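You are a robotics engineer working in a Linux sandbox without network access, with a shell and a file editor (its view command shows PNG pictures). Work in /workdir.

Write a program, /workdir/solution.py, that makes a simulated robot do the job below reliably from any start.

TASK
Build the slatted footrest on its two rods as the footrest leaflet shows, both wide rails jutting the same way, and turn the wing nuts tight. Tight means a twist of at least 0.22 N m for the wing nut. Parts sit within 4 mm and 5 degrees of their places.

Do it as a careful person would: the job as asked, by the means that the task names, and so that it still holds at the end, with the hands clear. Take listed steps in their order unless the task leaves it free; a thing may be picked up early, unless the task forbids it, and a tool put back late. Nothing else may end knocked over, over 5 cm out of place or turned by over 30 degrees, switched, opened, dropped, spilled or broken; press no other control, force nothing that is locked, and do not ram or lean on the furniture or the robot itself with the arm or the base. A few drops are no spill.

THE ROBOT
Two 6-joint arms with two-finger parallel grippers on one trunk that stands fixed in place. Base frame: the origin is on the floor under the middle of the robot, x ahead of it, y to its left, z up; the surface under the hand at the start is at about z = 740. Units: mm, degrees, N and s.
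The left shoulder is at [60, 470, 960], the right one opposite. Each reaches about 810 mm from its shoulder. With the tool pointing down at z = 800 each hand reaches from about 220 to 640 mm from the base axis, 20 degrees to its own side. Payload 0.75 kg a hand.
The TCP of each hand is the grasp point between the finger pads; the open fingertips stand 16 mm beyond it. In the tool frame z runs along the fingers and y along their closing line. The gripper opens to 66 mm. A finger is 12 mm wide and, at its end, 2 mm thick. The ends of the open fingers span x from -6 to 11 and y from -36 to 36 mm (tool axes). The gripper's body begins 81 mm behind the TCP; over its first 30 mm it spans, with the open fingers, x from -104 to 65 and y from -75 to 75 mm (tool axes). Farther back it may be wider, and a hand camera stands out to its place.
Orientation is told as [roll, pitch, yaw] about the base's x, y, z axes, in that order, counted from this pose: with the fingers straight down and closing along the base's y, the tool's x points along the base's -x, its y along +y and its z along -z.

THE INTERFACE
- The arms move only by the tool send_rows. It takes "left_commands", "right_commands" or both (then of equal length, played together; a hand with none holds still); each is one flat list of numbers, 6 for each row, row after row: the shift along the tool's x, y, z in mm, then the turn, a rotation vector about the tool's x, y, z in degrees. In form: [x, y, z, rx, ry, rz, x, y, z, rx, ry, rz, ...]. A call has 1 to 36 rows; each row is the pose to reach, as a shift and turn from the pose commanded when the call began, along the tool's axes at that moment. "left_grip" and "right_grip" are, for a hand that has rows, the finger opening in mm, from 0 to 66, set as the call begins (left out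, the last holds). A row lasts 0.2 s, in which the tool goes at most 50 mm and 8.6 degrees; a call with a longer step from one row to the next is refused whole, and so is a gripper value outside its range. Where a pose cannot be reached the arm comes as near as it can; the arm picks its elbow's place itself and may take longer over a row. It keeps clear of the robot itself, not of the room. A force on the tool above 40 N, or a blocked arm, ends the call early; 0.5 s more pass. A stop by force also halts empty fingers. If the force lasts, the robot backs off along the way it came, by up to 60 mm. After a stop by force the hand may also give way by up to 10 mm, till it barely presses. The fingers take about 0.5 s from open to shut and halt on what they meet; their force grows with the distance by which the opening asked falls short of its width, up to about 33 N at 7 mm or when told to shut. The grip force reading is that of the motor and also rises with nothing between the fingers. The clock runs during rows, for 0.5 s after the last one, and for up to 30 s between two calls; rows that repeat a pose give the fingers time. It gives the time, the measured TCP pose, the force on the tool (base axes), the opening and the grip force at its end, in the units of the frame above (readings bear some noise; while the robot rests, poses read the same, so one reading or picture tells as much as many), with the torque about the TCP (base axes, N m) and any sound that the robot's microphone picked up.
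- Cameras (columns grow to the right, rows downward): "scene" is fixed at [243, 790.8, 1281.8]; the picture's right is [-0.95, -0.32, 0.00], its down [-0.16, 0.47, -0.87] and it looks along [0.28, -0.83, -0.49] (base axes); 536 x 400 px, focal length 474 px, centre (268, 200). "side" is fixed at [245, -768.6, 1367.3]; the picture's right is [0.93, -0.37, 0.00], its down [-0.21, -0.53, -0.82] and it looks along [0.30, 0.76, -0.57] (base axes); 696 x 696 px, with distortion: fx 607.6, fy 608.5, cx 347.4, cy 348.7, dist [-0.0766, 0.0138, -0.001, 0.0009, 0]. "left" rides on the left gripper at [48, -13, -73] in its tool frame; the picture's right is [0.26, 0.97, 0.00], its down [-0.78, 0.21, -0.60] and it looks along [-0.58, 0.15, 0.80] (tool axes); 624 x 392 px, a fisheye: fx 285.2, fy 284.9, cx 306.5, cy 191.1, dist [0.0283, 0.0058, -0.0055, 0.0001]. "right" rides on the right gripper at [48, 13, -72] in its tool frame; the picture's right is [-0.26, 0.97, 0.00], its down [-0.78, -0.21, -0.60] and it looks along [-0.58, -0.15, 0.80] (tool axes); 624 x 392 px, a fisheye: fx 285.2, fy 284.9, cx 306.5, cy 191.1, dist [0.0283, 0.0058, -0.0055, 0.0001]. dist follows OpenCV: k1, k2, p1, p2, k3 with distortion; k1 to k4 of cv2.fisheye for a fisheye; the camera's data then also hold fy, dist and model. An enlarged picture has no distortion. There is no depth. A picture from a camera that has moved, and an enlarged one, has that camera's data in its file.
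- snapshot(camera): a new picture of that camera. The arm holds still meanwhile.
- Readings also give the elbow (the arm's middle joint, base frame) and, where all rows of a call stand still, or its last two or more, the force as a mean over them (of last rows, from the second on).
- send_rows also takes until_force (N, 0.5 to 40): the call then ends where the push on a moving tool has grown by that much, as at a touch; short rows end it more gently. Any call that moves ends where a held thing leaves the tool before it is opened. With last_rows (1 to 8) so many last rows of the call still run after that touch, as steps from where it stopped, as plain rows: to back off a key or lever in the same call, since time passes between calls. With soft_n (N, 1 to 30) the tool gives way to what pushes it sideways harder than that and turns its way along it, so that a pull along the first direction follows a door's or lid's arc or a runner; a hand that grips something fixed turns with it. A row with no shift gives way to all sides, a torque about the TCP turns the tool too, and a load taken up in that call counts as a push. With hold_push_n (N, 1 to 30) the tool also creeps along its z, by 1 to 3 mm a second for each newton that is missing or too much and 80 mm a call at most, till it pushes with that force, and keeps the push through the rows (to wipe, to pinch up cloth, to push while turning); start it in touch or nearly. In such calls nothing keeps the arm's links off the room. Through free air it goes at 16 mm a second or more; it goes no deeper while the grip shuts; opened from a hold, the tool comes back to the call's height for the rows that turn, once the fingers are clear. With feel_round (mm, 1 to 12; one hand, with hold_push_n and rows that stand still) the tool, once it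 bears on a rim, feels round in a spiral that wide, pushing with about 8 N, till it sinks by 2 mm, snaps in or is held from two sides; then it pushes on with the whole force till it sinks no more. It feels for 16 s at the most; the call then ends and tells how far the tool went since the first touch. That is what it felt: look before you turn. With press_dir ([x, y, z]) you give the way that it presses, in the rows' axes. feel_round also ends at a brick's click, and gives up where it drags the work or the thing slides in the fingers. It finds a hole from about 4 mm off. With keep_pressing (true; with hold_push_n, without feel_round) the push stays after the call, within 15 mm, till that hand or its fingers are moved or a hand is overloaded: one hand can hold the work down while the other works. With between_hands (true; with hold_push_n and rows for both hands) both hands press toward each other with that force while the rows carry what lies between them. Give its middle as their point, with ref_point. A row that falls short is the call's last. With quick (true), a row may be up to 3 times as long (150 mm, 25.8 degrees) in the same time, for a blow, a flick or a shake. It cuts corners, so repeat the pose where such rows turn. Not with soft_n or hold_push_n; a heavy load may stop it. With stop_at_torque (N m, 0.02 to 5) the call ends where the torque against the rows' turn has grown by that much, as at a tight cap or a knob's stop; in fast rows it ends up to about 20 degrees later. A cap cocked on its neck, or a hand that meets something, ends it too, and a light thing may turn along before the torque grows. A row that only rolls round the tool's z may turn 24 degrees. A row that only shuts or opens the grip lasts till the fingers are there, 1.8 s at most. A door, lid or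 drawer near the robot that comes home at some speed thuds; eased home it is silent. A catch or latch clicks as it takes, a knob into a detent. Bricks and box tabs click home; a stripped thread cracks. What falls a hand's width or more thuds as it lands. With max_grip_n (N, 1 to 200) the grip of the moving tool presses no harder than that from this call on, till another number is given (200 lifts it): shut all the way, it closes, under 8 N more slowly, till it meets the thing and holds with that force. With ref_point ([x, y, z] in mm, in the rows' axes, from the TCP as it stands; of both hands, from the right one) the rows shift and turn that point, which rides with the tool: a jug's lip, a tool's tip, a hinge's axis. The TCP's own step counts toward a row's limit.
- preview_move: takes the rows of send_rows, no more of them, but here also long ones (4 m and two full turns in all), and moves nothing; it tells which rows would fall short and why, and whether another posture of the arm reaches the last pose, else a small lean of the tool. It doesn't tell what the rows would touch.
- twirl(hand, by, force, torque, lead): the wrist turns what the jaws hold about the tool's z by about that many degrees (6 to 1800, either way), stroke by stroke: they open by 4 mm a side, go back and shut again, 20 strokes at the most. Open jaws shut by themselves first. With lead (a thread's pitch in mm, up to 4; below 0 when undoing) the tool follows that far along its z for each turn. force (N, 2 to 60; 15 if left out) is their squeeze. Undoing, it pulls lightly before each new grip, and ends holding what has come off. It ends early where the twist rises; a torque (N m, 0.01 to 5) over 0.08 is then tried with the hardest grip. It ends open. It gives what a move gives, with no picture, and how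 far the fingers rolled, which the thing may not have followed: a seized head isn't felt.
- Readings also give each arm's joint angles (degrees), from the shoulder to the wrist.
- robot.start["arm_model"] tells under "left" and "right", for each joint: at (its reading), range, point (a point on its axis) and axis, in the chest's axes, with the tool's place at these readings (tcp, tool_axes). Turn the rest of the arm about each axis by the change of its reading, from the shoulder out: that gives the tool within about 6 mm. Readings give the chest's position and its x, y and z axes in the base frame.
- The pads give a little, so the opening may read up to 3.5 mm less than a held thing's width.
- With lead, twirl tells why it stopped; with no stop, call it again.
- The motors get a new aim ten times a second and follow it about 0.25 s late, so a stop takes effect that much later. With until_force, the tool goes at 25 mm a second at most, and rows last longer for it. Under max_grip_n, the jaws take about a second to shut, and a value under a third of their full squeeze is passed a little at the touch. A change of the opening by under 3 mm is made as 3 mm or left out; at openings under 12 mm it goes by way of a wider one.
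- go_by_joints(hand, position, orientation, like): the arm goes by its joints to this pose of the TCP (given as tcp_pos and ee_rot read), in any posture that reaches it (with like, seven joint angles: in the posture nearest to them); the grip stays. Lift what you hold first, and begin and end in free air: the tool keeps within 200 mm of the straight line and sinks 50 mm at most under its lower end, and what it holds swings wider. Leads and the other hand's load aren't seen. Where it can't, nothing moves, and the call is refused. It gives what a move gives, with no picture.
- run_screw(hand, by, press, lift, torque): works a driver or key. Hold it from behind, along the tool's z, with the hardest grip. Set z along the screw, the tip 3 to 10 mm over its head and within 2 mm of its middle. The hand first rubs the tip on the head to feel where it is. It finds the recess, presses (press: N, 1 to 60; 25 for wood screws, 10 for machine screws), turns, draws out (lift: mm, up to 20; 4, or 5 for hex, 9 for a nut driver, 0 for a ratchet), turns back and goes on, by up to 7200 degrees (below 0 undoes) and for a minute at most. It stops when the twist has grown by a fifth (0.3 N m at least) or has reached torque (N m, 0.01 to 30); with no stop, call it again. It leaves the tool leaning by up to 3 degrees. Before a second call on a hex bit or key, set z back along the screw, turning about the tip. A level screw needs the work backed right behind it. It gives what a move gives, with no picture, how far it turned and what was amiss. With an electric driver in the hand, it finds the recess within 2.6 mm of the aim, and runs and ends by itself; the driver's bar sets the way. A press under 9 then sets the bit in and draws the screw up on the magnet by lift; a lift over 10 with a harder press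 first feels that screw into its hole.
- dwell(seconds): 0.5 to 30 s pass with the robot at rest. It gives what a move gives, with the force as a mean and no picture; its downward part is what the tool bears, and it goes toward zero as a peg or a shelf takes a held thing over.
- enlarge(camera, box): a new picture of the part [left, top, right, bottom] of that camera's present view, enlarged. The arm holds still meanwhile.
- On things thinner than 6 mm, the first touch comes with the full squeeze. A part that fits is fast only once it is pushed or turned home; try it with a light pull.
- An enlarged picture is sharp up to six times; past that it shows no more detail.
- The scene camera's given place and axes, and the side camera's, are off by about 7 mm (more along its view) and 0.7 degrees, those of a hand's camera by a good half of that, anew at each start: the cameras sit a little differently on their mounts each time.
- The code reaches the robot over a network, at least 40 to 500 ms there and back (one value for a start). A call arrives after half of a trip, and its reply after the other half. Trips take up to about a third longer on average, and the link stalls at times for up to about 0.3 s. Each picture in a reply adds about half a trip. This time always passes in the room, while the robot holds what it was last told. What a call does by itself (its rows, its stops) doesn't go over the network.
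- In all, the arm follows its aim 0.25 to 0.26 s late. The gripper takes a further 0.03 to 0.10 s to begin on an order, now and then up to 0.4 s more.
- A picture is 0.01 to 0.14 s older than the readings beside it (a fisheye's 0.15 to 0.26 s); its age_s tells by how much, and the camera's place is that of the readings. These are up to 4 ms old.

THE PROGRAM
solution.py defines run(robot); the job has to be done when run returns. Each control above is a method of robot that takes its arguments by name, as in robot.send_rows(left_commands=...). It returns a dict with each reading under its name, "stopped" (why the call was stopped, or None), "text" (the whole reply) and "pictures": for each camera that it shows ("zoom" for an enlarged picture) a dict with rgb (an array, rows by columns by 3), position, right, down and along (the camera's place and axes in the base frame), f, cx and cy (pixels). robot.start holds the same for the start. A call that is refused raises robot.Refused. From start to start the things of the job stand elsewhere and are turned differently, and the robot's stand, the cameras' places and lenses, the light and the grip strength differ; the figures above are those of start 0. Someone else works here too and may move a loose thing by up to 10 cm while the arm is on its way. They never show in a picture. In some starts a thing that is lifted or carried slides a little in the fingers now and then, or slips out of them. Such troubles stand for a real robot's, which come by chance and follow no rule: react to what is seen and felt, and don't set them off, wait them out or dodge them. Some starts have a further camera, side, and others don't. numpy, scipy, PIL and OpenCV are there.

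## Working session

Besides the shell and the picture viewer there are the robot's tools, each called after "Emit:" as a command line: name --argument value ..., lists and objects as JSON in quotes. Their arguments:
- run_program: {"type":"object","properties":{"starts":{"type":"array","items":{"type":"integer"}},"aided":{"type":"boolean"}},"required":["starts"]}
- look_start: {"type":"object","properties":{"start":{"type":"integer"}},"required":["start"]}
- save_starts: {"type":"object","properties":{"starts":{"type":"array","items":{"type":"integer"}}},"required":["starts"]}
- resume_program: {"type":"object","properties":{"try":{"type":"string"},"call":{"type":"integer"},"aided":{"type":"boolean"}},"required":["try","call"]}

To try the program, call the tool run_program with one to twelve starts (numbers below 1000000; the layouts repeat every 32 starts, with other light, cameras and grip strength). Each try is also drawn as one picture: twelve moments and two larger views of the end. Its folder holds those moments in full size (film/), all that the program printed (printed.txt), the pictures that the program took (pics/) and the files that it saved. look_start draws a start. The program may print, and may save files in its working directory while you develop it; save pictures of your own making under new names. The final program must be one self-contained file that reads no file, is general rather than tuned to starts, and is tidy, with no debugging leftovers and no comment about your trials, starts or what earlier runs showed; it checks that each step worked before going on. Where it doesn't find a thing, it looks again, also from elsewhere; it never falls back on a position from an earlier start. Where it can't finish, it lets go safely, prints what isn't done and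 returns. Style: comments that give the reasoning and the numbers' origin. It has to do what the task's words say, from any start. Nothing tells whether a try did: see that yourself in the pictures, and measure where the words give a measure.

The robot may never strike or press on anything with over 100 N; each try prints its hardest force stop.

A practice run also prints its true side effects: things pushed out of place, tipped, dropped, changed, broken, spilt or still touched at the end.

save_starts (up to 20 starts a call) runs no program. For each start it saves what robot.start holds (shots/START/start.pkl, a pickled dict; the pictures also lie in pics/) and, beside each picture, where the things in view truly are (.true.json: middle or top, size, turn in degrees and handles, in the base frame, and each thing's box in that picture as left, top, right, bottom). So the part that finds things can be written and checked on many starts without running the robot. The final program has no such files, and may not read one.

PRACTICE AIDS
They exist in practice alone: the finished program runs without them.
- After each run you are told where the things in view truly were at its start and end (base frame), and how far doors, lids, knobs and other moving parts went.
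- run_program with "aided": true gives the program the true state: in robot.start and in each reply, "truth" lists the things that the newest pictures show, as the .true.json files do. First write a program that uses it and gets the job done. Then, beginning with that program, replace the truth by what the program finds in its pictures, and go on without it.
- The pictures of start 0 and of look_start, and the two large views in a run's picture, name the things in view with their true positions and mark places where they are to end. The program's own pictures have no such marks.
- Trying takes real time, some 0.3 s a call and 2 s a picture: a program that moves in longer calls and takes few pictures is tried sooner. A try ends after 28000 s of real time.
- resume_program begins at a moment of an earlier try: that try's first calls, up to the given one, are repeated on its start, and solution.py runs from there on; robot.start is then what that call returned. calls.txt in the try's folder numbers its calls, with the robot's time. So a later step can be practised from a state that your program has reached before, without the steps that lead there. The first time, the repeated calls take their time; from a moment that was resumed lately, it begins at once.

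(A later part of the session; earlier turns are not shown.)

```bash
cd /workdir; cat src/c_view.py src/d_parts.py
```

```text
# ---------------------------------------------------------------------------------------------------------------
# Convex solids, as rows [normal, offset] of the planes that bound them. They tell what hides what in a picture,
# and how near a hand comes to the things around it.
# ---------------------------------------------------------------------------------------------------------------
def solid(*planes):
    planes = np.array(planes, float)
    return planes / np.linalg.norm(planes[:, :3], axis=1, keepdims=True)


def block(low, high):
    return np.c_[np.r_[np.eye(3), -np.eye(3)], np.r_[high, np.negative(low)]]


def drum(radius, bottom, top):
    sides = [[*heading(a), radius * np.cos(np.pi / 16)] for a in np.arange(16) * 22.5]
    return solid([0, 0, 1, top], [0, 0, -1, -bottom], *sides)


def moved(planes, p, R, swell=0.0):
    normals = planes[:, :3] @ R.T
    return np.c_[normals, planes[:, 3] + normals @ p + swell]


def distance(solids, points):
    """How far each point lies outside the nearest solid; a little too short near edges."""
    flat = np.r_[points.reshape(-1, 3).T, -np.ones((1, points.size // 3))]
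    return np.min([(s @ flat).max(0) for s in solids], 0).reshape(points.shape[:-1])


def hidden(solids, eye, points):
    """Whether the line of sight enters a solid's last plane before it leaves the first, short of the point."""
    sights = (points - eye).reshape(-1, 3).T
    out = np.zeros(sights.shape[1], bool)
    for s in solids:
        rate = s[:, :3] @ sights + 1e-9
        crossing = (s[:, 3] - s[:, :3] @ eye)[:, None] / rate
        out |= np.where(rate < 0, crossing, 0).max(0) < np.where(rate < 0, 1, crossing).min(0, initial=1)
    return out.reshape(points.shape[:-1])


def finger_solids(gap):
    """In the tool's frame. A finger is a wedge: 10 by 2 mm at its tip, 58 by 27 mm at 50 mm behind the TCP."""
    return [solid([0, -side, -0.08, -gap / 2 - 1.4], [0, side, 0.39, gap / 2 + 9], [1, 0, 0.3, 13], [-1, 0, 0.42, 9],
                  [0, 0, 1, 17], [0, 0, -1, 76], [1, 0, 0, 30], [-1, 0, 0, 35]) for side in (1, -1)]


# Behind the fingers: their slide, the camera, the motor, the wrist, and the housing opposite the camera.
HAND_SOLIDS = [block([-35, -75, -102], [30, 75, -76]), block([30, -27, -100], [66, 27, -70]),
               block([-38, -20, -135], [22, 20, -102]), block([-26, -26, -215], [24, 26, -135]),
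               block([-115, -21, -142], [-60, 21, -93])]


# ---------------------------------------------------------------------------------------------------------------
# Pictures
# ---------------------------------------------------------------------------------------------------------------
class Lens:
    """The fisheye of a hand's camera, or the plain pinhole of an enlarged picture."""

    def __init__(self, picture):
        self.f = np.array([picture["f"], picture.get("fy", picture["f"])])
        self.centre = np.array([picture["cx"], picture["cy"]])
        self.size = np.array(picture["rgb"].shape[1::-1])
        self.bend = [*picture["dist"][::-1], 1] if picture.get("model") == "fisheye" else None

    def pixels(self, rays):
        if self.bend is None:
            return self.centre + self.f * rays[..., :2] / np.maximum(rays[..., 2:], 1e-6)
        off = np.linalg.norm(rays[..., :2], axis=-1, keepdims=True) + 1e-9
        angle = np.arctan2(off, rays[..., 2:])
        return self.centre + self.f * rays[..., :2] * angle * np.polyval(self.bend, angle ** 2) / off

    def rays(self, pixels):
        """Only for the fisheye."""
        flat = (pixels - self.centre) / self.f
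        angle = off = np.linalg.norm(flat, axis=-1, keepdims=True) + 1e-9
        for _ in range(8):
            angle = off / np.polyval(self.bend, angle ** 2)
        return np.c_[flat / off * np.sin(angle), np.cos(angle)]


class View:
    """A picture of a hand's camera, placed by the arm's joints and its calibration."""

    def __init__(self, arm, picture, other):
        self.arm, self.rgb, self.lens = arm, picture["rgb"], Lens(picture)
        self.q = arm.joints_of(picture)
        self.hands = [(arm, self.q, arm.gap), (other, other.q, other.gap)]
        self.locate()

    def locate(self):
        self.eye, self.axes = (a[0] for a in self.arm.cameras(self.q))
        self.tools = {arm: arm.pose(q) for arm, q, _ in self.hands}
        self.fingers = [moved(s, *self.tools[arm], 1.0) for arm, _, gap in self.hands for s in finger_solids(gap)]
        self.fingers += [moved(s, *self.tools[self.hands[1][0]], 3.0) for s in HAND_SOLIDS]

    def pixels(self, points):
        return self.lens.pixels((points - self.eye) @ self.axes)

    def sees(self, points):
        uv = self.pixels(points)
        lit = unit(points - self.eye) @ self.axes[:, 2] > 0.5   # the fisheye is black beyond 60 degrees
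        return lit & ((uv > 2) & (uv < self.lens.size - 3)).all(-1) & ~hidden(self.fingers, self.eye, points)

    def colours(self, points, blur=0.0):
        """The picture's colours at a two-dimensional array of points; blur is in pixels."""
        uv = self.pixels(points).clip(0, self.lens.size - 1)
        low = (np.array([uv[..., 0].min(), uv[..., 1].min()]) - 3 * blur).clip(0).astype(int)
        high = (np.array([uv[..., 0].max(), uv[..., 1].max()]) + 3 * blur).astype(int) + 2
        image = self.rgb[low[1]:high[1], low[0]:high[0]].astype(np.float32)
        if blur > 0.3:
            image = cv2.GaussianBlur(image, (0, 0), blur)
        return cv2.remap(image, (uv - low).astype(np.float32), None, cv2.INTER_LINEAR, borderMode=cv2.BORDER_REPLICATE)


# ---------------------------------------------------------------------------------------------------------------
# Calibration. The read joint angles are off by constant amounts and each camera sits askew on its mount. Both show
# when the same specks of the table are seen from many postures: only with the right corrections do the rays meet.
# ---------------------------------------------------------------------------------------------------------------
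# Expected sizes: six joint offsets (degrees), the camera's shift (mm) and its turn (degrees) for each arm, and for
# both arms together the stand's height (mm) and tilt (degrees).
ARM_ERRORS, STAND_ERRORS = [1.5, 0.7, 0.7, 3, 3, 3, 4, 4, 4, 0.5, 0.5, 0.5], [5, 0.4, 0.4]


def matched_features(views):
    """The sightings of all specks and printed marks that show in at least three pictures."""
    sift = cv2.SIFT_create(1500, contrastThreshold=0.006, enable_precise_upscale=True)
    rays, marks = [], []
    for view in views:
        keys, words = sift.detectAndCompute(cv2.cvtColor(view.rgb, cv2.COLOR_RGB2GRAY), None)
        ray = view.lens.rays(np.array([k.pt for k in keys]))
        keep = (np.array([k.size for k in keys]) < 10) & view.sees(view.eye + 200 * ray @ view.axes.T)
        rays.append(ray[keep])
        marks.append(np.sqrt(words[keep] / words[keep].sum(1, keepdims=True)))
    first = np.cumsum([0] + [len(r) for r in rays])
    links = []
    for i, j in itertools.combinations(range(len(views)), 2):
        unlike = 1 - marks[i] @ marks[j].T
        a, b = np.arange(len(unlike)), unlike.argmin(1)
        best, mutual = unlike[a, b], unlike.argmin(0)[b] == a
        unlike[a, b] = 1
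        a = a[mutual & (best < 0.75 ** 2 * unlike.min(1))]
        if len(a) >= 12:
            flat = [r[:, :2] / r[:, 2:] for r in (rays[i][a], rays[j][b[a]])]
            fitting = cv2.findEssentialMat(*flat, np.eye(3), cv2.RANSAC, 0.999, 0.004)[1]
            if fitting is not None and fitting.sum() >= 12:
                links.append(np.c_[first[i] + a, first[j] + b[a]][fitting.ravel() > 0])
    links = np.concatenate(links)
    graph = sparse.coo_matrix((np.ones(len(links)), links.T), (first[-1], first[-1]))
    feature = sparse.csgraph.connected_components(graph, directed=False)[1]
    view_of = np.repeat(np.arange(len(views)), np.diff(first))
    sightings = np.bincount(feature)
    in_views = np.bincount(np.unique(np.c_[feature, view_of], axis=0)[:, 0])
    keep = ((sightings >= 3) & (sightings == in_views))[feature]
    return (view_of[keep], np.unique(feature[keep], return_inverse=True)[1], np.concatenate(rays)[keep],
            np.full(keep.sum(), np.nan))


def calibrate(views, arms, sightings, tolerances):
    """Sets the arms' errors so that the rays meet. Returns the features' places and the rays' median miss in degrees.

    sightings: for each ray its view, its feature, its direction, and the feature's height (NaN where unknown).
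    Rays that miss by more than the tolerance (mrad) are weighed down, more strictly at each step."""
    view_of, feature, rays, heights = sightings
    per_feature = sparse.csr_matrix((np.ones(len(rays)), (feature, np.arange(len(rays)))))
    level = per_feature @ np.nan_to_num(heights) / np.bincount(feature)
    on_level = (level > 0) / 0.3   # known heights hold to about 0.3 mm
    mine = [np.array([view.arm is arm for view in views]) for arm in arms]
    joints = np.array([view.q for view in views])
    trust, reach = np.ones(len(rays)), np.full(len(rays), 400.0)
    sizes = np.array([*ARM_ERRORS, *ARM_ERRORS, *STAND_ERRORS])
    noise = 0.001   # radians: a quarter of a pixel

    def errors_of(x):
        return np.r_[(x * sizes)[:12], (x * sizes)[24:]], (x * sizes)[12:]

    def meet(x):
        eyes, axes = np.zeros((len(views), 3)), np.zeros((len(views), 3, 3))
        for arm, own, errors in zip(arms, mine, errors_of(x)):
            eyes[own], axes[own] = arm.cameras(joints[own], errors)
        eyes, ways = eyes[view_of], np.einsum("nij,nj->ni", axes[view_of], rays)
        A = (np.eye(3) - ways[:, :, None] * ways[:, None]) * (trust / reach / noise)[:, None, None] ** 2
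        N = (per_feature @ A.reshape(-1, 9)).reshape(-1, 3, 3) + 1e-9 * np.eye(3)
        b = per_feature @ np.einsum("nij,nj->ni", A, eyes)
        sharpness = np.linalg.det(N)
        N[:, 2, 2] += on_level ** 2
        b[:, 2] += on_level ** 2 * level
        points = np.linalg.solve(N, b[..., None])[..., 0]
        return points, points[feature] - eyes, ways, sharpness

    def misses(x):
        points, sight, ways, _ = meet(x)
        return np.r_[((unit(sight) - ways) * trust[:, None] / noise).ravel(), on_level * (points[:, 2] - level), x]

    x = np.r_[arms[0].errors[:12], arms[1].errors] / sizes
    for tolerance in tolerances:
        for _ in range(3):
            points, sight, ways, sharpness = meet(x)
            miss = np.linalg.norm(unit(sight) - ways, axis=1)
            reach[:] = np.linalg.norm(sight, axis=1).clip(100, None)
            trust[:] = 1 / np.hypot(1, miss / noise / tolerance)
        x = least_squares(misses, x, max_nfev=3).x
    for arm, errors in zip(arms, errors_of(x)):
        arm.errors = errors
    for view in views:
        view.locate()
    sure = (per_feature @ (miss < 3 * noise) >= 4) & (sharpness > 1)
    return points[sure], np.degrees(np.median(miss))


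# ---------------------------------------------------------------------------------------------------------------
# The parts, measured in pictures (mm). Each has its origin in the middle of its underside, a rod in its tip.
# ---------------------------------------------------------------------------------------------------------------
LAYER = 20.0         # thickness of rails, slats and spacers
ROD_PITCH = 220.0    # between the rods, and between a bar's holes
ROD_LENGTH = 135.0   # above the base rail


class Shape:
    """The edges that a part shows and the solids that it fills."""

    def __init__(self, name, width, solids, rings=(), flanks=(), lines=(), holes=((0, 0, 0),), least_support=0.6,
                 twist=0.0, period=0):
        """rings: (x, y, z, radius); flanks: upright cylinders (radius, bottom, top); lines: (from, to).

        width is taken where the jaws hold the part. least_support is the share of its edges that must show in a
        picture for the part to count as seen. twist is how far (degrees) a fit may turn it about the upright;
        where a first guess tells nothing of that turn, period is the range to search."""
        self.name, self.width, self.solids, self.flanks = name, width, solids, flanks
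        self.holes, self.least_support, self.twist, self.period = np.array(holes, float), least_support, twist, period
        self.is_bar, self.kind = len(holes) == 2, self
        points, ways = [], []
        for *middle, radius in rings:
            for angle in np.linspace(0, 360, int(16 + 2.5 * radius), endpoint=False):
                points.append(middle + radius * heading(angle))
                ways.append(heading(angle + 90))
        for a, b in np.array(lines, float):
            length = np.linalg.norm(b - a)
            count = int(np.sqrt(5 * length))
            points += list(a + (b - a) * (np.arange(count)[:, None] + 0.5) / count)
            ways += [(b - a) / length] * count
        self.points, self.ways = np.array(points), np.array(ways)

    def edges(self, eye):
        """Points on the edges and the edges' directions there, as seen from an eye in the part's frame."""
        points, ways = [self.points], [self.ways]
        for radius, bottom, top in self.flanks:
            spread = np.degrees(np.arccos(min(1.0, radius / np.hypot(*eye[:2]))))
            heights = np.linspace(bottom + 1, top - 1, int(np.sqrt(8 * (top - bottom))))[:, None] * UP
            for side in (1, -1):
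                points.append(radius * heading(azimuth_of(eye) + side * spread) + heights)
                ways.append(np.tile(UP, (len(heights), 1)))
        return np.concatenate(points), np.concatenate(ways)


def loop(corners):
    return list(zip(corners, corners[1:] + corners[:1]))


def bar_shape(name, width):
    """A bar 300 mm long along x, with its holes 19 mm from its +y side."""
    corners = [(150, width / 2), (-150, width / 2), (-150, -width / 2), (150, -width / 2)]
    lines = [edge for z in (0, LAYER) for edge in loop([(*c, z) for c in corners])]
    lines += [((*c, 0), (*c, LAYER)) for c in corners]
    holes = [(x, width / 2 - 19, 0) for x in (-ROD_PITCH / 2, ROD_PITCH / 2)]
    return Shape(name, width, [block([-150, -width / 2, 0], [150, width / 2, LAYER])],
                 rings=[(x, y, LAYER, 5) for x, y, _ in holes], lines=lines, holes=holes, least_support=0.65, twist=1.5)


def nut_shape():
    """A flange, a hub and two flat wings along x."""
    wing = [(7.5, 3), (13, 5), (19.7, 13.8), (19.7, 20.7), (16.7, 23.7), (12, 22.8), (7, 13.5)]
    lines = [edge for side in (1, -1) for y in (1.9, -1.9) for edge in loop([(side * x, y, z) for x, z in wing])[:-1]]
    wings = [solid([0, 1, 0, 1.9], [0, -1, 0, 1.9], *[[side * (z1 - z0), 0, x0 - x1, x0 * z1 - x1 * z0]
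                                                      for (x0, z0), (x1, z1) in loop(wing)]) for side in (1, -1)]
    return Shape("wing nut", 16, [drum(12, 0, 2), drum(8, 2, 13), *wings], flanks=[(8, 2, 13)], lines=lines,
                 rings=[(0, 0, 0, 12), (0, 0, 2, 12), (0, 0, 13, 8), (0, 0, 13, 4.25)],
                 least_support=0.58, twist=6.0, period=180)


SPACER = Shape("spacer", 36, [drum(18, 0, LAYER)], flanks=[(18, 0, LAYER)],
               rings=[(0, 0, 0, 18), (0, 0, LAYER, 18), (0, 0, LAYER, 5)])
SLAT, RAIL, NUT = bar_shape("slat", 38), bar_shape("wide rail", 58), nut_shape()
ROD = Shape("rod", 8, [drum(3.5, -ROD_LENGTH, 0)], rings=[(0, 0, 0, 3)], flanks=[(3.7, -22, -1), (4, -60, -22)])


class Part:
    def __init__(self, shape, p, yaw=0.0):
        self.shape, self.p, self.R = shape, np.array(p, float), turn([0, 0, yaw])

    @property
    def yaw(self):
        return azimuth_of(self.R[:, 0])

    def at(self, points):
        return self.p + np.asarray(points) @ self.R.T

    def hole_near(self, point):
        """The lower end of the hole that is nearest to the point, in the part's frame."""
        return self.shape.holes[np.linalg.norm(self.at(self.shape.holes) - point, axis=1).argmin()]

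    def carried(self, p, R):
        """The part, known in a hand's frame, where it is when that hand has this pose."""
        part = copy.copy(self)
        part.p, part.R = p + R @ self.p, R @ self.R
        return part

    def seen_from(self, p, R):
        """The part in the frame of a hand that has this pose."""
        return self.carried(-R.T @ p, R.T)

    def solids(self, swell=0.0):
        return [moved(s, self.p, self.R, swell) for s in self.shape.solids]

    def outline(self):
        """Points that stand for the part as an obstacle."""
        if self.shape is ROD:
            return self.at([4 * heading(a) - z * UP for a in (0, 90, 180, 270) for z in np.linspace(0, ROD_LENGTH, 14)])
        return self.at(self.shape.points)


class Tipped(Shape):
    """A small part that has fallen on its side, its top toward -x. The origin is on the table under the grip."""

    def __init__(self, kind, tilt, held_at, width, period):
        """tilt is its axis's angle from upright; the jaws take it across that axis, held_at mm from the underside."""
        self.body = Part(kind, [0, 0, 0], 90)
        self.body.R = turn([0, -tilt, 0]) @ self.body.R
        self.body.p = -self.body.at(held_at * UP) * (1, 1, 0) - self.body.outline()[:, 2].min() * UP
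        super().__init__("tipped " + kind.name, width, self.body.solids(), least_support=kind.least_support,
                         twist=6.0, period=period)
        self.kind, self.points = kind, self.body.outline()

    def edges(self, eye):
        points, ways = self.kind.edges((eye - self.body.p) @ self.body.R)
        return self.body.at(points), ways @ self.body.R.T


# A tipped nut rests on its flange's rim and both wings, and is taken by the wings' ends.
TIPPED = {SPACER: Tipped(SPACER, 90, LAYER / 2, 36, 180), NUT: Tipped(NUT, 115, 17, 39.4, 360)}
```

```bash
cd /workdir; cat src/e_fit.py src/e_fit2.py src/f_plan.py
```

```text
# ---------------------------------------------------------------------------------------------------------------
# Fitting a part's edges to a picture
# ---------------------------------------------------------------------------------------------------------------
def edge_marks(view, part, reach, covers, near):
    """Looks across each visible edge of the part for changes of colour within reach (mm).

    Gives the edge points, the directions looked along, the changes' offsets and weights, and the step in mm."""
    points, ways = part.shape.edges((view.eye - part.p) @ part.R)
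    points, ways = part.at(points), ways @ part.R.T
    across = np.cross(unit(points - view.eye), ways)
    keep = (np.linalg.norm(across, axis=1) > 0.3) & view.sees(points) & near(points)
    keep[keep] = ~hidden(part.solids(-0.3) + covers, view.eye, points[keep])
    if keep.sum() < 12:
        return None
    points, ways, across = points[keep], ways[keep], unit(across[keep])
    pixel = np.median(np.linalg.norm(points - view.eye, axis=1)) / view.lens.f[0]
    step = max(0.8 * pixel, reach / 16)
    offsets = np.arange(-int(reach / step) - 3, int(reach / step) + 4) * step
    line = points[:, None] + offsets[:, None] * across[:, None]
    # Averaging along the edge evens out grain, specks and the teeth of a thread.
    strip = np.concatenate([line + shift * ways[:, None] for shift in (-0.45, 0, 0.45)])
    shades = np.log(view.colours(strip, 0.8 * step / pixel).reshape(3, *line.shape).mean(0) + 15)
    change = np.linalg.norm(shades[:, 2:] - shades[:, :-2], axis=2)
    before, here, after = change[:, :-2], change[:, 1:-1], change[:, 2:]
    peak = (here > before) & (here >= after)
    places = offsets[2:-2] + step * peak * (after - before) / (2 * np.maximum(2 * here - before - after, 1e-9))
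    return points, across, places, peak * here ** 2 / (here ** 2 + 0.06 ** 2), step


def backing(places, weights, offsets, width):
    """For each edge point, how well a change of colour bears out an edge at the given offset (0 to 1)."""
    return (weights * np.exp(-0.5 * ((places - offsets[..., None]) / width) ** 2)).max(-1)


class Fit:
    """A part as it best fits one picture, starting from a guess.

    slack is how far off the guess may be: three shifts (mm) and three turns (degrees) about the pivot, a point
    in the part's frame. Only edges within the radius of the pivot are used; covers are solids that may hide them."""

    def __init__(self, view, guess, slack, pivot=(0, 0, 0), radius=200.0, covers=()):
        self.part, self.pivot, self.support = copy.copy(guess), np.array(pivot, float), 0.0
        self.view, slack = view, np.maximum(slack, 1e-3)
        self.spread, moved_by, widest = np.diag(slack ** 2), np.zeros(6), slack[:3].max()
        for stage, reach in enumerate((1.5 * widest + 2, 2.5, 1.2)):
            centre = self.point
            marks = edge_marks(view, self.part, reach, list(covers),
                               lambda points: np.linalg.norm(points - centre, axis=1) < radius)
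            if marks is None:
                self.support = 0.0
                return
            points, across, places, weights, step = marks
            J = np.c_[across, np.radians(np.cross(points - centre, across))]
            x = np.r_[self.best_shift(marks, slack[:3]), 0, 0, 0] if stage == 0 else np.zeros(6)
            for width in step * np.array([2.5, 2, 1.5, 1.5, 1.2, 1.2]) + 0.08:
                pull = weights * np.exp(-0.5 * ((places - (J @ x)[:, None]) / width) ** 2)
                pull /= pull.sum(1, keepdims=True) + 0.3   # the 0.3 stands for: no edge shows here
                # Neighbouring edge points err alike, so about five of them count as one measurement.
                H = J.T @ (J * pull.sum(1, keepdims=True)) / (5 * width ** 2) + np.diag(slack ** -2)
                x = np.linalg.solve(H, J.T @ (pull * places).sum(1) / (5 * width ** 2) - moved_by / slack ** 2)
            moved_by += x
            self.part.R = turn(x[3:]) @ self.part.R
            self.part.p = centre + x[:3] - self.part.R @ self.pivot
            self.spread, self.support = np.linalg.inv(H), backing(places, weights, J @ x, width + 0.1).mean()

    @property
    def point(self):
        return self.part.at(self.pivot)

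    def best_shift(self, marks, slack):
        """Tries a grid of shifts across the line of sight, each made the cheapest way that the slack allows."""
        _, across, places, weights, step = marks
        sight = unit(self.point - self.view.eye)
        plane = np.linalg.svd(sight[None])[2][1:]
        cheapest = (plane * slack ** 2).T @ np.linalg.inv((plane * slack ** 2) @ plane.T)
        count = places.shape[1] // 2
        offsets = np.arange(-count, count + 1) * step
        shifts = np.array(list(itertools.product(offsets, offsets))) @ cheapest.T
        stretch = np.linalg.norm(shifts / slack, axis=1)
        shifts, stretch = shifts[stretch < 1.5], stretch[stretch < 1.5]
        table = backing(places, weights, offsets[:, None], 1.2 * step)
        index = (np.rint(shifts @ across.T / step).astype(int) + count).clip(0, 2 * count)
        return shifts[(table[index, np.arange(len(across))].mean(1) - 0.03 * stretch ** 2).argmax()]


# ---------------------------------------------------------------------------------------------------------------
# Finding the parts on the table
# ---------------------------------------------------------------------------------------------------------------
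class TopView:
    """The pictures merged into one of a level plane, from above. Colours are relative to the table's."""
    CELL = 1.5   # mm

    def __init__(self, views, height, covers=()):
        xs, ys = (np.arange(low, high, self.CELL) for low, high in WORK_AREA.T)
        self.grid = np.dstack([*np.meshgrid(xs, ys, indexing="ij"), np.full((len(xs), len(ys)), height)])
        total, weights = np.zeros(self.grid.shape), np.zeros(self.grid.shape[:2])
        for view in views:
            seen = view.sees(self.grid[::3, ::3]) & ~hidden(covers, view.eye, self.grid[::3, ::3])
            seen = seen.repeat(3, 0).repeat(3, 1)[:len(xs), :len(ys)]
            far = np.linalg.norm(self.grid - view.eye, axis=2)
            weight = ndimage.minimum_filter(seen, 7) * (view.eye[2] - height) ** 2 / (far / 17) ** 8
            if weight.any():
                shades = np.log(view.colours(self.grid) + 8)
                table = np.median(shades[weight > 0.02 * weight.max()], 0)
                total += (shades - table) * weight[..., None]
                weights += weight
        self.seen = weights > 0
        shades = total / np.where(self.seen, weights, 1)[..., None]
        self.light, self.red, self.blue = shades.mean(2), shades[..., 0] - shades[..., 1], shades[..., 2] - shades[..., 0]

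    def mean(self, image, outer, inner=0.0):
        """The image's mean over a ring round each cell."""
        steps = np.arange(-int(outer / self.CELL), int(outer / self.CELL) + 1) * self.CELL
        radius = np.hypot(*np.meshgrid(steps, steps))
        ring = (radius >= inner) & (radius <= outer)
        return cv2.filter2D(image.astype(float), -1, ring / ring.sum(), borderType=cv2.BORDER_REPLICATE)

    def at(self, image, points):
        return ndimage.map_coordinates(image, ((points - self.grid[0, 0])[:, :2] / self.CELL).T, order=1)

    def peaks(self, image, least, apart):
        """The image's peaks as points on the table, the highest first."""
        top = (image == ndimage.maximum_filter(image, int(2 * apart / self.CELL))) & (image > least)
        top &= self.mean(self.seen, 12) > 0.99
        points = self.grid[top][np.argsort(-image[top])] * (1, 1, 0) + TABLE * UP
        return [p for i, p in enumerate(points) if (np.linalg.norm(points[:i] - p, axis=1) > apart).all()]


def hole_contrast(top):
    return top.mean(top.light, 10, 6.5) - top.mean(top.light, 3)


def spacer_guesses(top):
    """Dark brown discs, best centred on a darker hole."""
    brown = (top.red > 0.12) & (top.light < -0.1)
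    score = top.mean(brown, 15, 7) + hole_contrast(top).clip(0, 0.8) - top.mean(top.red > 0.17, 36, 28)
    return [Part(SPACER, p) for p in top.peaks(score, 0.5, 16)[:14]]


def nut_guesses(top, taken):
    """Bright metal takes on any colour, so a nut is looked for as a small patch of fine contrast on the free table."""
    fine = np.sqrt(top.mean((top.light - top.mean(top.light, 4)) ** 2, 12).clip(0, None))
    steps = np.dstack(np.mgrid[-24:25, -24:25])
    lines = [(abs(steps @ heading(angle)[:2]) < 0.6) & (np.hypot(*steps.T) < 24) for angle in range(0, 180, 15)]
    edges = np.max([cv2.morphologyEx(fine, cv2.MORPH_OPEN, line.astype(np.uint8)) for line in lines], 0)
    plain = top.mean((abs(top.red) < 0.07) & (abs(top.blue) < 0.12) & top.seen, 36, 24) > 0.5
    return [Part(NUT, p) for p in top.peaks((fine - edges) * plain, 0.015, 16) if distance(taken, p + UP) > 10][:6]


def bar_guesses(top):
    """Pairs of dark holes a rod pitch apart. Pale wood can wash out to the table's colour, so colour isn't asked."""
    guesses = []
    for a, b in itertools.combinations(top.peaks(hole_contrast(top) * (top.mean(top.light, 14, 8) > -0.4), 0.35, 12)[:16], 2):
        if abs(np.linalg.norm(b - a) - ROD_PITCH) < 6:
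            yaw = azimuth_of(b - a)
            guesses.append(Part(SLAT, (a + b) / 2, yaw))
            guesses += [Part(RAIL, (a + b) / 2 + 10 * heading(yaw + flip - 90), yaw + flip) for flip in (0, 180)]
    return guesses


def base_guesses(top):
    """Beech-coloured oblongs of the wide rail's size, each way round."""
    beech = top.mean((top.red > 0.15) & (top.light > -0.4), 4) > 0.5
    labels, count = ndimage.label(beech)
    guesses = []
    for label in range(1, count + 1):
        middle, sides, angle = cv2.minAreaRect(top.grid[labels == label][:, :2].astype(np.float32))
        if abs(max(sides) - 300) < 25 and abs(min(sides) - RAIL.width) < 20:
            guesses += [Part(RAIL, [*middle, TABLE], angle + 90 * (sides[0] < sides[1]) + flip) for flip in (0, 180)]
    return guesses


def rods_on(base):
    return [Part(ROD, base.at(hole + (LAYER + ROD_LENGTH) * UP)) for hole in RAIL.holes]


def weighted_mean(values, spreads):
    weights = np.linalg.inv(spreads)
    return np.linalg.solve(weights.sum(0), np.einsum("nij,nj->i", weights, values))


def locate(guess, views, slack, covers=()):
    """Fits a resting part in the nearest pictures that show it. Returns the part and its edges' support (0 to 1)."""
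    outline = guess.outline()
    views = [view for view in views if (view.sees(outline) & ~hidden(covers, view.eye, outline)).mean() > 0.3]
    views.sort(key=lambda view: np.linalg.norm(view.eye - guess.p))
    slack = np.array([slack, slack, 2.5, 0, 0, guess.shape.twist])
    if guess.shape.period:
        middle = guess.shape.points[:, 0].mean()
        turned = [Part(guess.shape, guess.p - middle * heading(yaw), yaw) for yaw in range(0, guess.shape.period, 15)]
        guess = max(turned, key=lambda part: sum(Fit(view, part, slack, covers=covers).support for view in views[:3]))
    fits = sorted((Fit(view, guess, slack, covers=covers) for view in views[:10]), key=lambda fit: -fit.support)
    if not fits or fits[0].support == 0:
        return guess, 0.0
    fits = [fit for fit in fits if fit.support > 0.8 * fits[0].support]
    *shift, yaw = weighted_mean([[*fit.part.p - guess.p, wrap(fit.part.yaw - guess.yaw)] for fit in fits],
                                [fit.spread[np.ix_([0, 1, 2, 5], [0, 1, 2, 5])] + 0.1 * np.eye(4) for fit in fits])
    part = Part(guess.shape, guess.p + shift, guess.yaw + yaw)
    # Chance edges lie elsewhere in each picture, so the support counts at the one agreed place.
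    supports = sorted(Fit(view, part, [0.4, 0.4, 0.4, 0, 0, 0.2], covers=covers).support for view in views[:6])
    return part, np.mean(supports[len(supports) // 2:])


def find_base(views):
    """The base rail and its rods, the left one first."""
    best, best_support = None, 0.55   # true rods score over 0.75, chance edges under 0.4
    for guess in base_guesses(TopView(views, TABLE + LAYER)):
        base = locate(guess, views, 5)[0]
        rods, supports = zip(*(locate(rod, views, 4) for rod in rods_on(base)))
        if min(supports) > best_support:
            best, best_support = (base, sorted(rods, key=lambda rod: -rod.p[1])), min(supports)
    return best


def confirmed(guesses, views, known, may_be_tipped):
    """The parts that bear out the guesses. Where two fits overlap, the better one counts."""
    covers = [s for part in known for s in part.solids()]
    fits = [locate(guess, views, 5, covers) for guess in guesses]
    if may_be_tipped:
        fits += [locate(Part(TIPPED[guess.shape], guess.p), views, 8, covers)
                 for guess, (_, support) in zip(guesses, fits) if guess.shape in TIPPED and support < 0.75]
    parts = []
    for part, support in sorted(fits, key=lambda fit: -fit[1]):
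        middle = part.outline().mean(0)
        if support > part.shape.least_support and within(middle, WORK_AREA) and distance(covers, middle) > 5:
            parts.append(part)
            covers += part.solids()
    return parts


def find_loose(views, stack, may_be_tipped):
    """The parts that lie on the table beside those of the stack."""
    height = max(part.p[2] for part in stack) + LAYER - TABLE
    bulk = [moved(block([-150, -29, 0], [150, 29, height]), stack[0].p, stack[0].R)]
    top = TopView(views, TABLE + LAYER, bulk)
    wooden = confirmed(spacer_guesses(top) + bar_guesses(top), views, stack, may_be_tipped)
    guesses = nut_guesses(TopView(views, TABLE + 12, bulk), bulk + [s for part in wooden for s in part.solids()])
    return wooden + confirmed(guesses, views, stack + wooden, may_be_tipped)


def with_landmarks(sightings, views, parts):
    """Adds the parts' holes and the rods' tips. They cover the work area, and their heights are known."""
    rows = list(zip(*sightings))
    feature = sightings[1].max() + 1
    for part in parts:
        covers = [s for other in parts if other is not part for s in other.solids()]
        height = TABLE + (LAYER + ROD_LENGTH if part.shape is ROD else LAYER if part.shape is not NUT else 12)
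        for hole in part.shape.holes:
            pivot = hole + (height - TABLE) * UP * (part.shape is not ROD)
            fits = [(number, Fit(view, part, [3, 3, 2, 0, 0, 0.5], pivot, 50, covers))
                    for number, view in enumerate(views) if view.sees(part.at([pivot]))[0]]
            seen = [(number, feature, unit(fit.point - fit.view.eye) @ fit.view.axes, height)
                    for number, fit in fits if fit.support > part.shape.least_support]
            if len(seen) >= 3:
                rows, feature = rows + seen, feature + 1
    return [np.array(column) for column in zip(*rows)]


# ---------------------------------------------------------------------------------------------------------------
# Finding room for the hand
# ---------------------------------------------------------------------------------------------------------------
WRIST_REACH = 596.0   # shoulder to wrist; the arm is straight at 606, and hard to steer close to that
PAD = np.array([0.0, 0.0, 9.0])   # where the pads take hold, in the tool's frame; the roll axis runs through it
NUT_GRIP_HEIGHT = 5.0             # of the fingertips above a nut's underside: clear of its flange
NUT_AHEAD = 3.5                   # the pads' middle is behind the roll axis, and the last plunge swings back too
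STAND = np.array([[170, y, z] for y in range(-600, 601, 20) for z in (750, 780, 810, 840)])   # the robot's own front


def raised(pose, height):
    return pose[0] + height * UP, pose[1]


def facing(R):
    """The azimuth toward which a hand leans: the one that stance() was given."""
    return azimuth_of(-R[:, 0])


def lean_of(R):
    return np.degrees(np.arccos(-R[2, 2]))


def overreach(arm, p, R):
    return np.linalg.norm(p - arm.hand_length * R[:, 2] - arm.shoulder) - WRIST_REACH


def clearance(arm, poses, gap, obstacles, load=()):
    """The least distance from the hand, its load (solids in the tool's frame) and its forearm to the points."""
    solids, least = [*finger_solids(gap), *HAND_SOLIDS, *load], 100.0
    for p, R in poses:
        near = obstacles[np.linalg.norm(obstacles - p, axis=1) < 380]
        if len(near):
            wrist = p - arm.hand_length * R[:, 2]
            back = unit(arm.shoulder + 80 * UP - wrist)
            beside = near - wrist - ((near - wrist) @ back).clip(0, 250)[:, None] * back
            least = min(least, distance(solids, (near - p) @ R).min(), np.linalg.norm(beside, axis=1).min() - 30)
    return least


def between(poses, step):
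    """Poses along the straight lines through the given ones, at most step mm and step / 3 degrees apart."""
    out = []
    for (p0, R0), (p1, R1) in zip(poses, poses[1:]):
        w = turn_of(R1 @ R0.T)
        count = int(max(np.linalg.norm(p1 - p0), 3 * np.linalg.norm(w)) / step) + 1
        out += [(p0 + s * (p1 - p0), turn(s * w) @ R0) for s in np.arange(1, count + 1) / count]
    return out


def grip_pose(point, R, depth=2.5):
    """The tool's pose with the pads beside an upright line through the point and the tips depth mm above it."""
    lowest_tip = min((R @ (np.array([x, y, 17.0]) - PAD))[2] for x in (-2, 8) for y in (-18, 18))
    return point + (depth - lowest_tip) * UP - R @ PAD, R


def best_grip(arm, choices, gap, obstacles, rise=50.0):
    """Of (cost, pose) choices, the cheapest within reach that leaves room on the way down; tight room costs too."""
    best, best_cost = None, np.inf
    for cost, (p, R) in sorted(choices, key=lambda choice: choice[0]):
        if cost >= best_cost:
            break
        if max(overreach(arm, p + z * UP, R) for z in (0, rise)) < 0:
            room = clearance(arm, [(p + z * UP, R) for z in (0, rise / 2, rise)], gap, obstacles)
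            cost += 5 * max(0.0, 12 - room)
            if room > 0 and cost < best_cost:
                q = arm.solve(p, R, arm.at)
                cost += max(0.0, 20 - q[4])   # a straight wrist loses a degree of freedom
                if arm.allows(q) and cost < best_cost:
                    best, best_cost = (p, R), cost
    return best, best_cost


def grip_choices(arm, part, lean):
    """Ways to take a part that lies on the table, the nearer to the wanted lean the cheaper."""
    outward = azimuth_of(part.p - arm.shoulder)
    # To be stood up, a tipped part needs the whole lean and a square grip, a nut from the side of its wings.
    if part.shape is TIPPED[NUT]:
        return [(2 * (lean - slope) + flip,
                 grip_pose(part.p + NUT_AHEAD * heading(part.yaw + flip), stance(part.yaw + flip, slope), 3))
                for flip in (0, 180) for slope in range(lean, -31, -12)]
    if part.shape is TIPPED[SPACER]:
        return [(2 * (lean - slope + abs(swing) + abs(tilt)),
                 grip_pose(part.p, stance(part.yaw + flip + swing, slope) @ turn([tilt, 0, 0]), 8 - abs(tilt) / 4))
                for flip in (0, 180) for slope in range(lean, -31, -12) for swing in (0, 18, -18) for tilt in (0, 16, -16)]
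    if part.shape is SPACER:
        return [(abs(swing) / 4 + abs(slope - lean) / 2 + 2 * abs(tilt),
                 grip_pose(part.p, stance(outward + swing, slope) @ turn([tilt, 0, 0]), 2.5 - abs(tilt) / 6))
                for swing in range(-90, 91, 4) for slope in range(9, 43, 3) for tilt in (0, 6, -6, 12, -12)]
    along = outward + wrap(part.yaw - outward, 180)
    if part.shape is NUT:   # by the hub, the wings between the fingers, the tips just above the flange
        return [(abs(swing) / 2 + abs(slope - lean) + abs(along + flip - outward) / 10,
                 grip_pose(part.p + NUT_AHEAD * heading(along + flip + swing), stance(along + flip + swing, slope), NUT_GRIP_HEIGHT))
                for flip in (0, 180, -180) for swing in range(-20, 21, 5) for slope in range(lean, 31, 4)
                if abs(along + flip + swing - outward) < 150]
    return [(back + abs(slope - lean), grip_pose(part.p - back * heading(along), stance(along, slope)))
            for back in range(0, 61, 5) for slope in range(10, 39, 4)]


def end_grip_choices(bar, hole):
    """For two hands: each holds the bar 22 mm outside its hole and leans inward, so its camera sees hole and rod."""
    inward = -np.sign(hole[0]) * bar.R[:, 0]
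    return [(30 - slope, grip_pose(bar.at([hole[0], 0, 0]) - 22 * inward, stance(azimuth_of(inward), slope)))
            for slope in (26, 30)]
```

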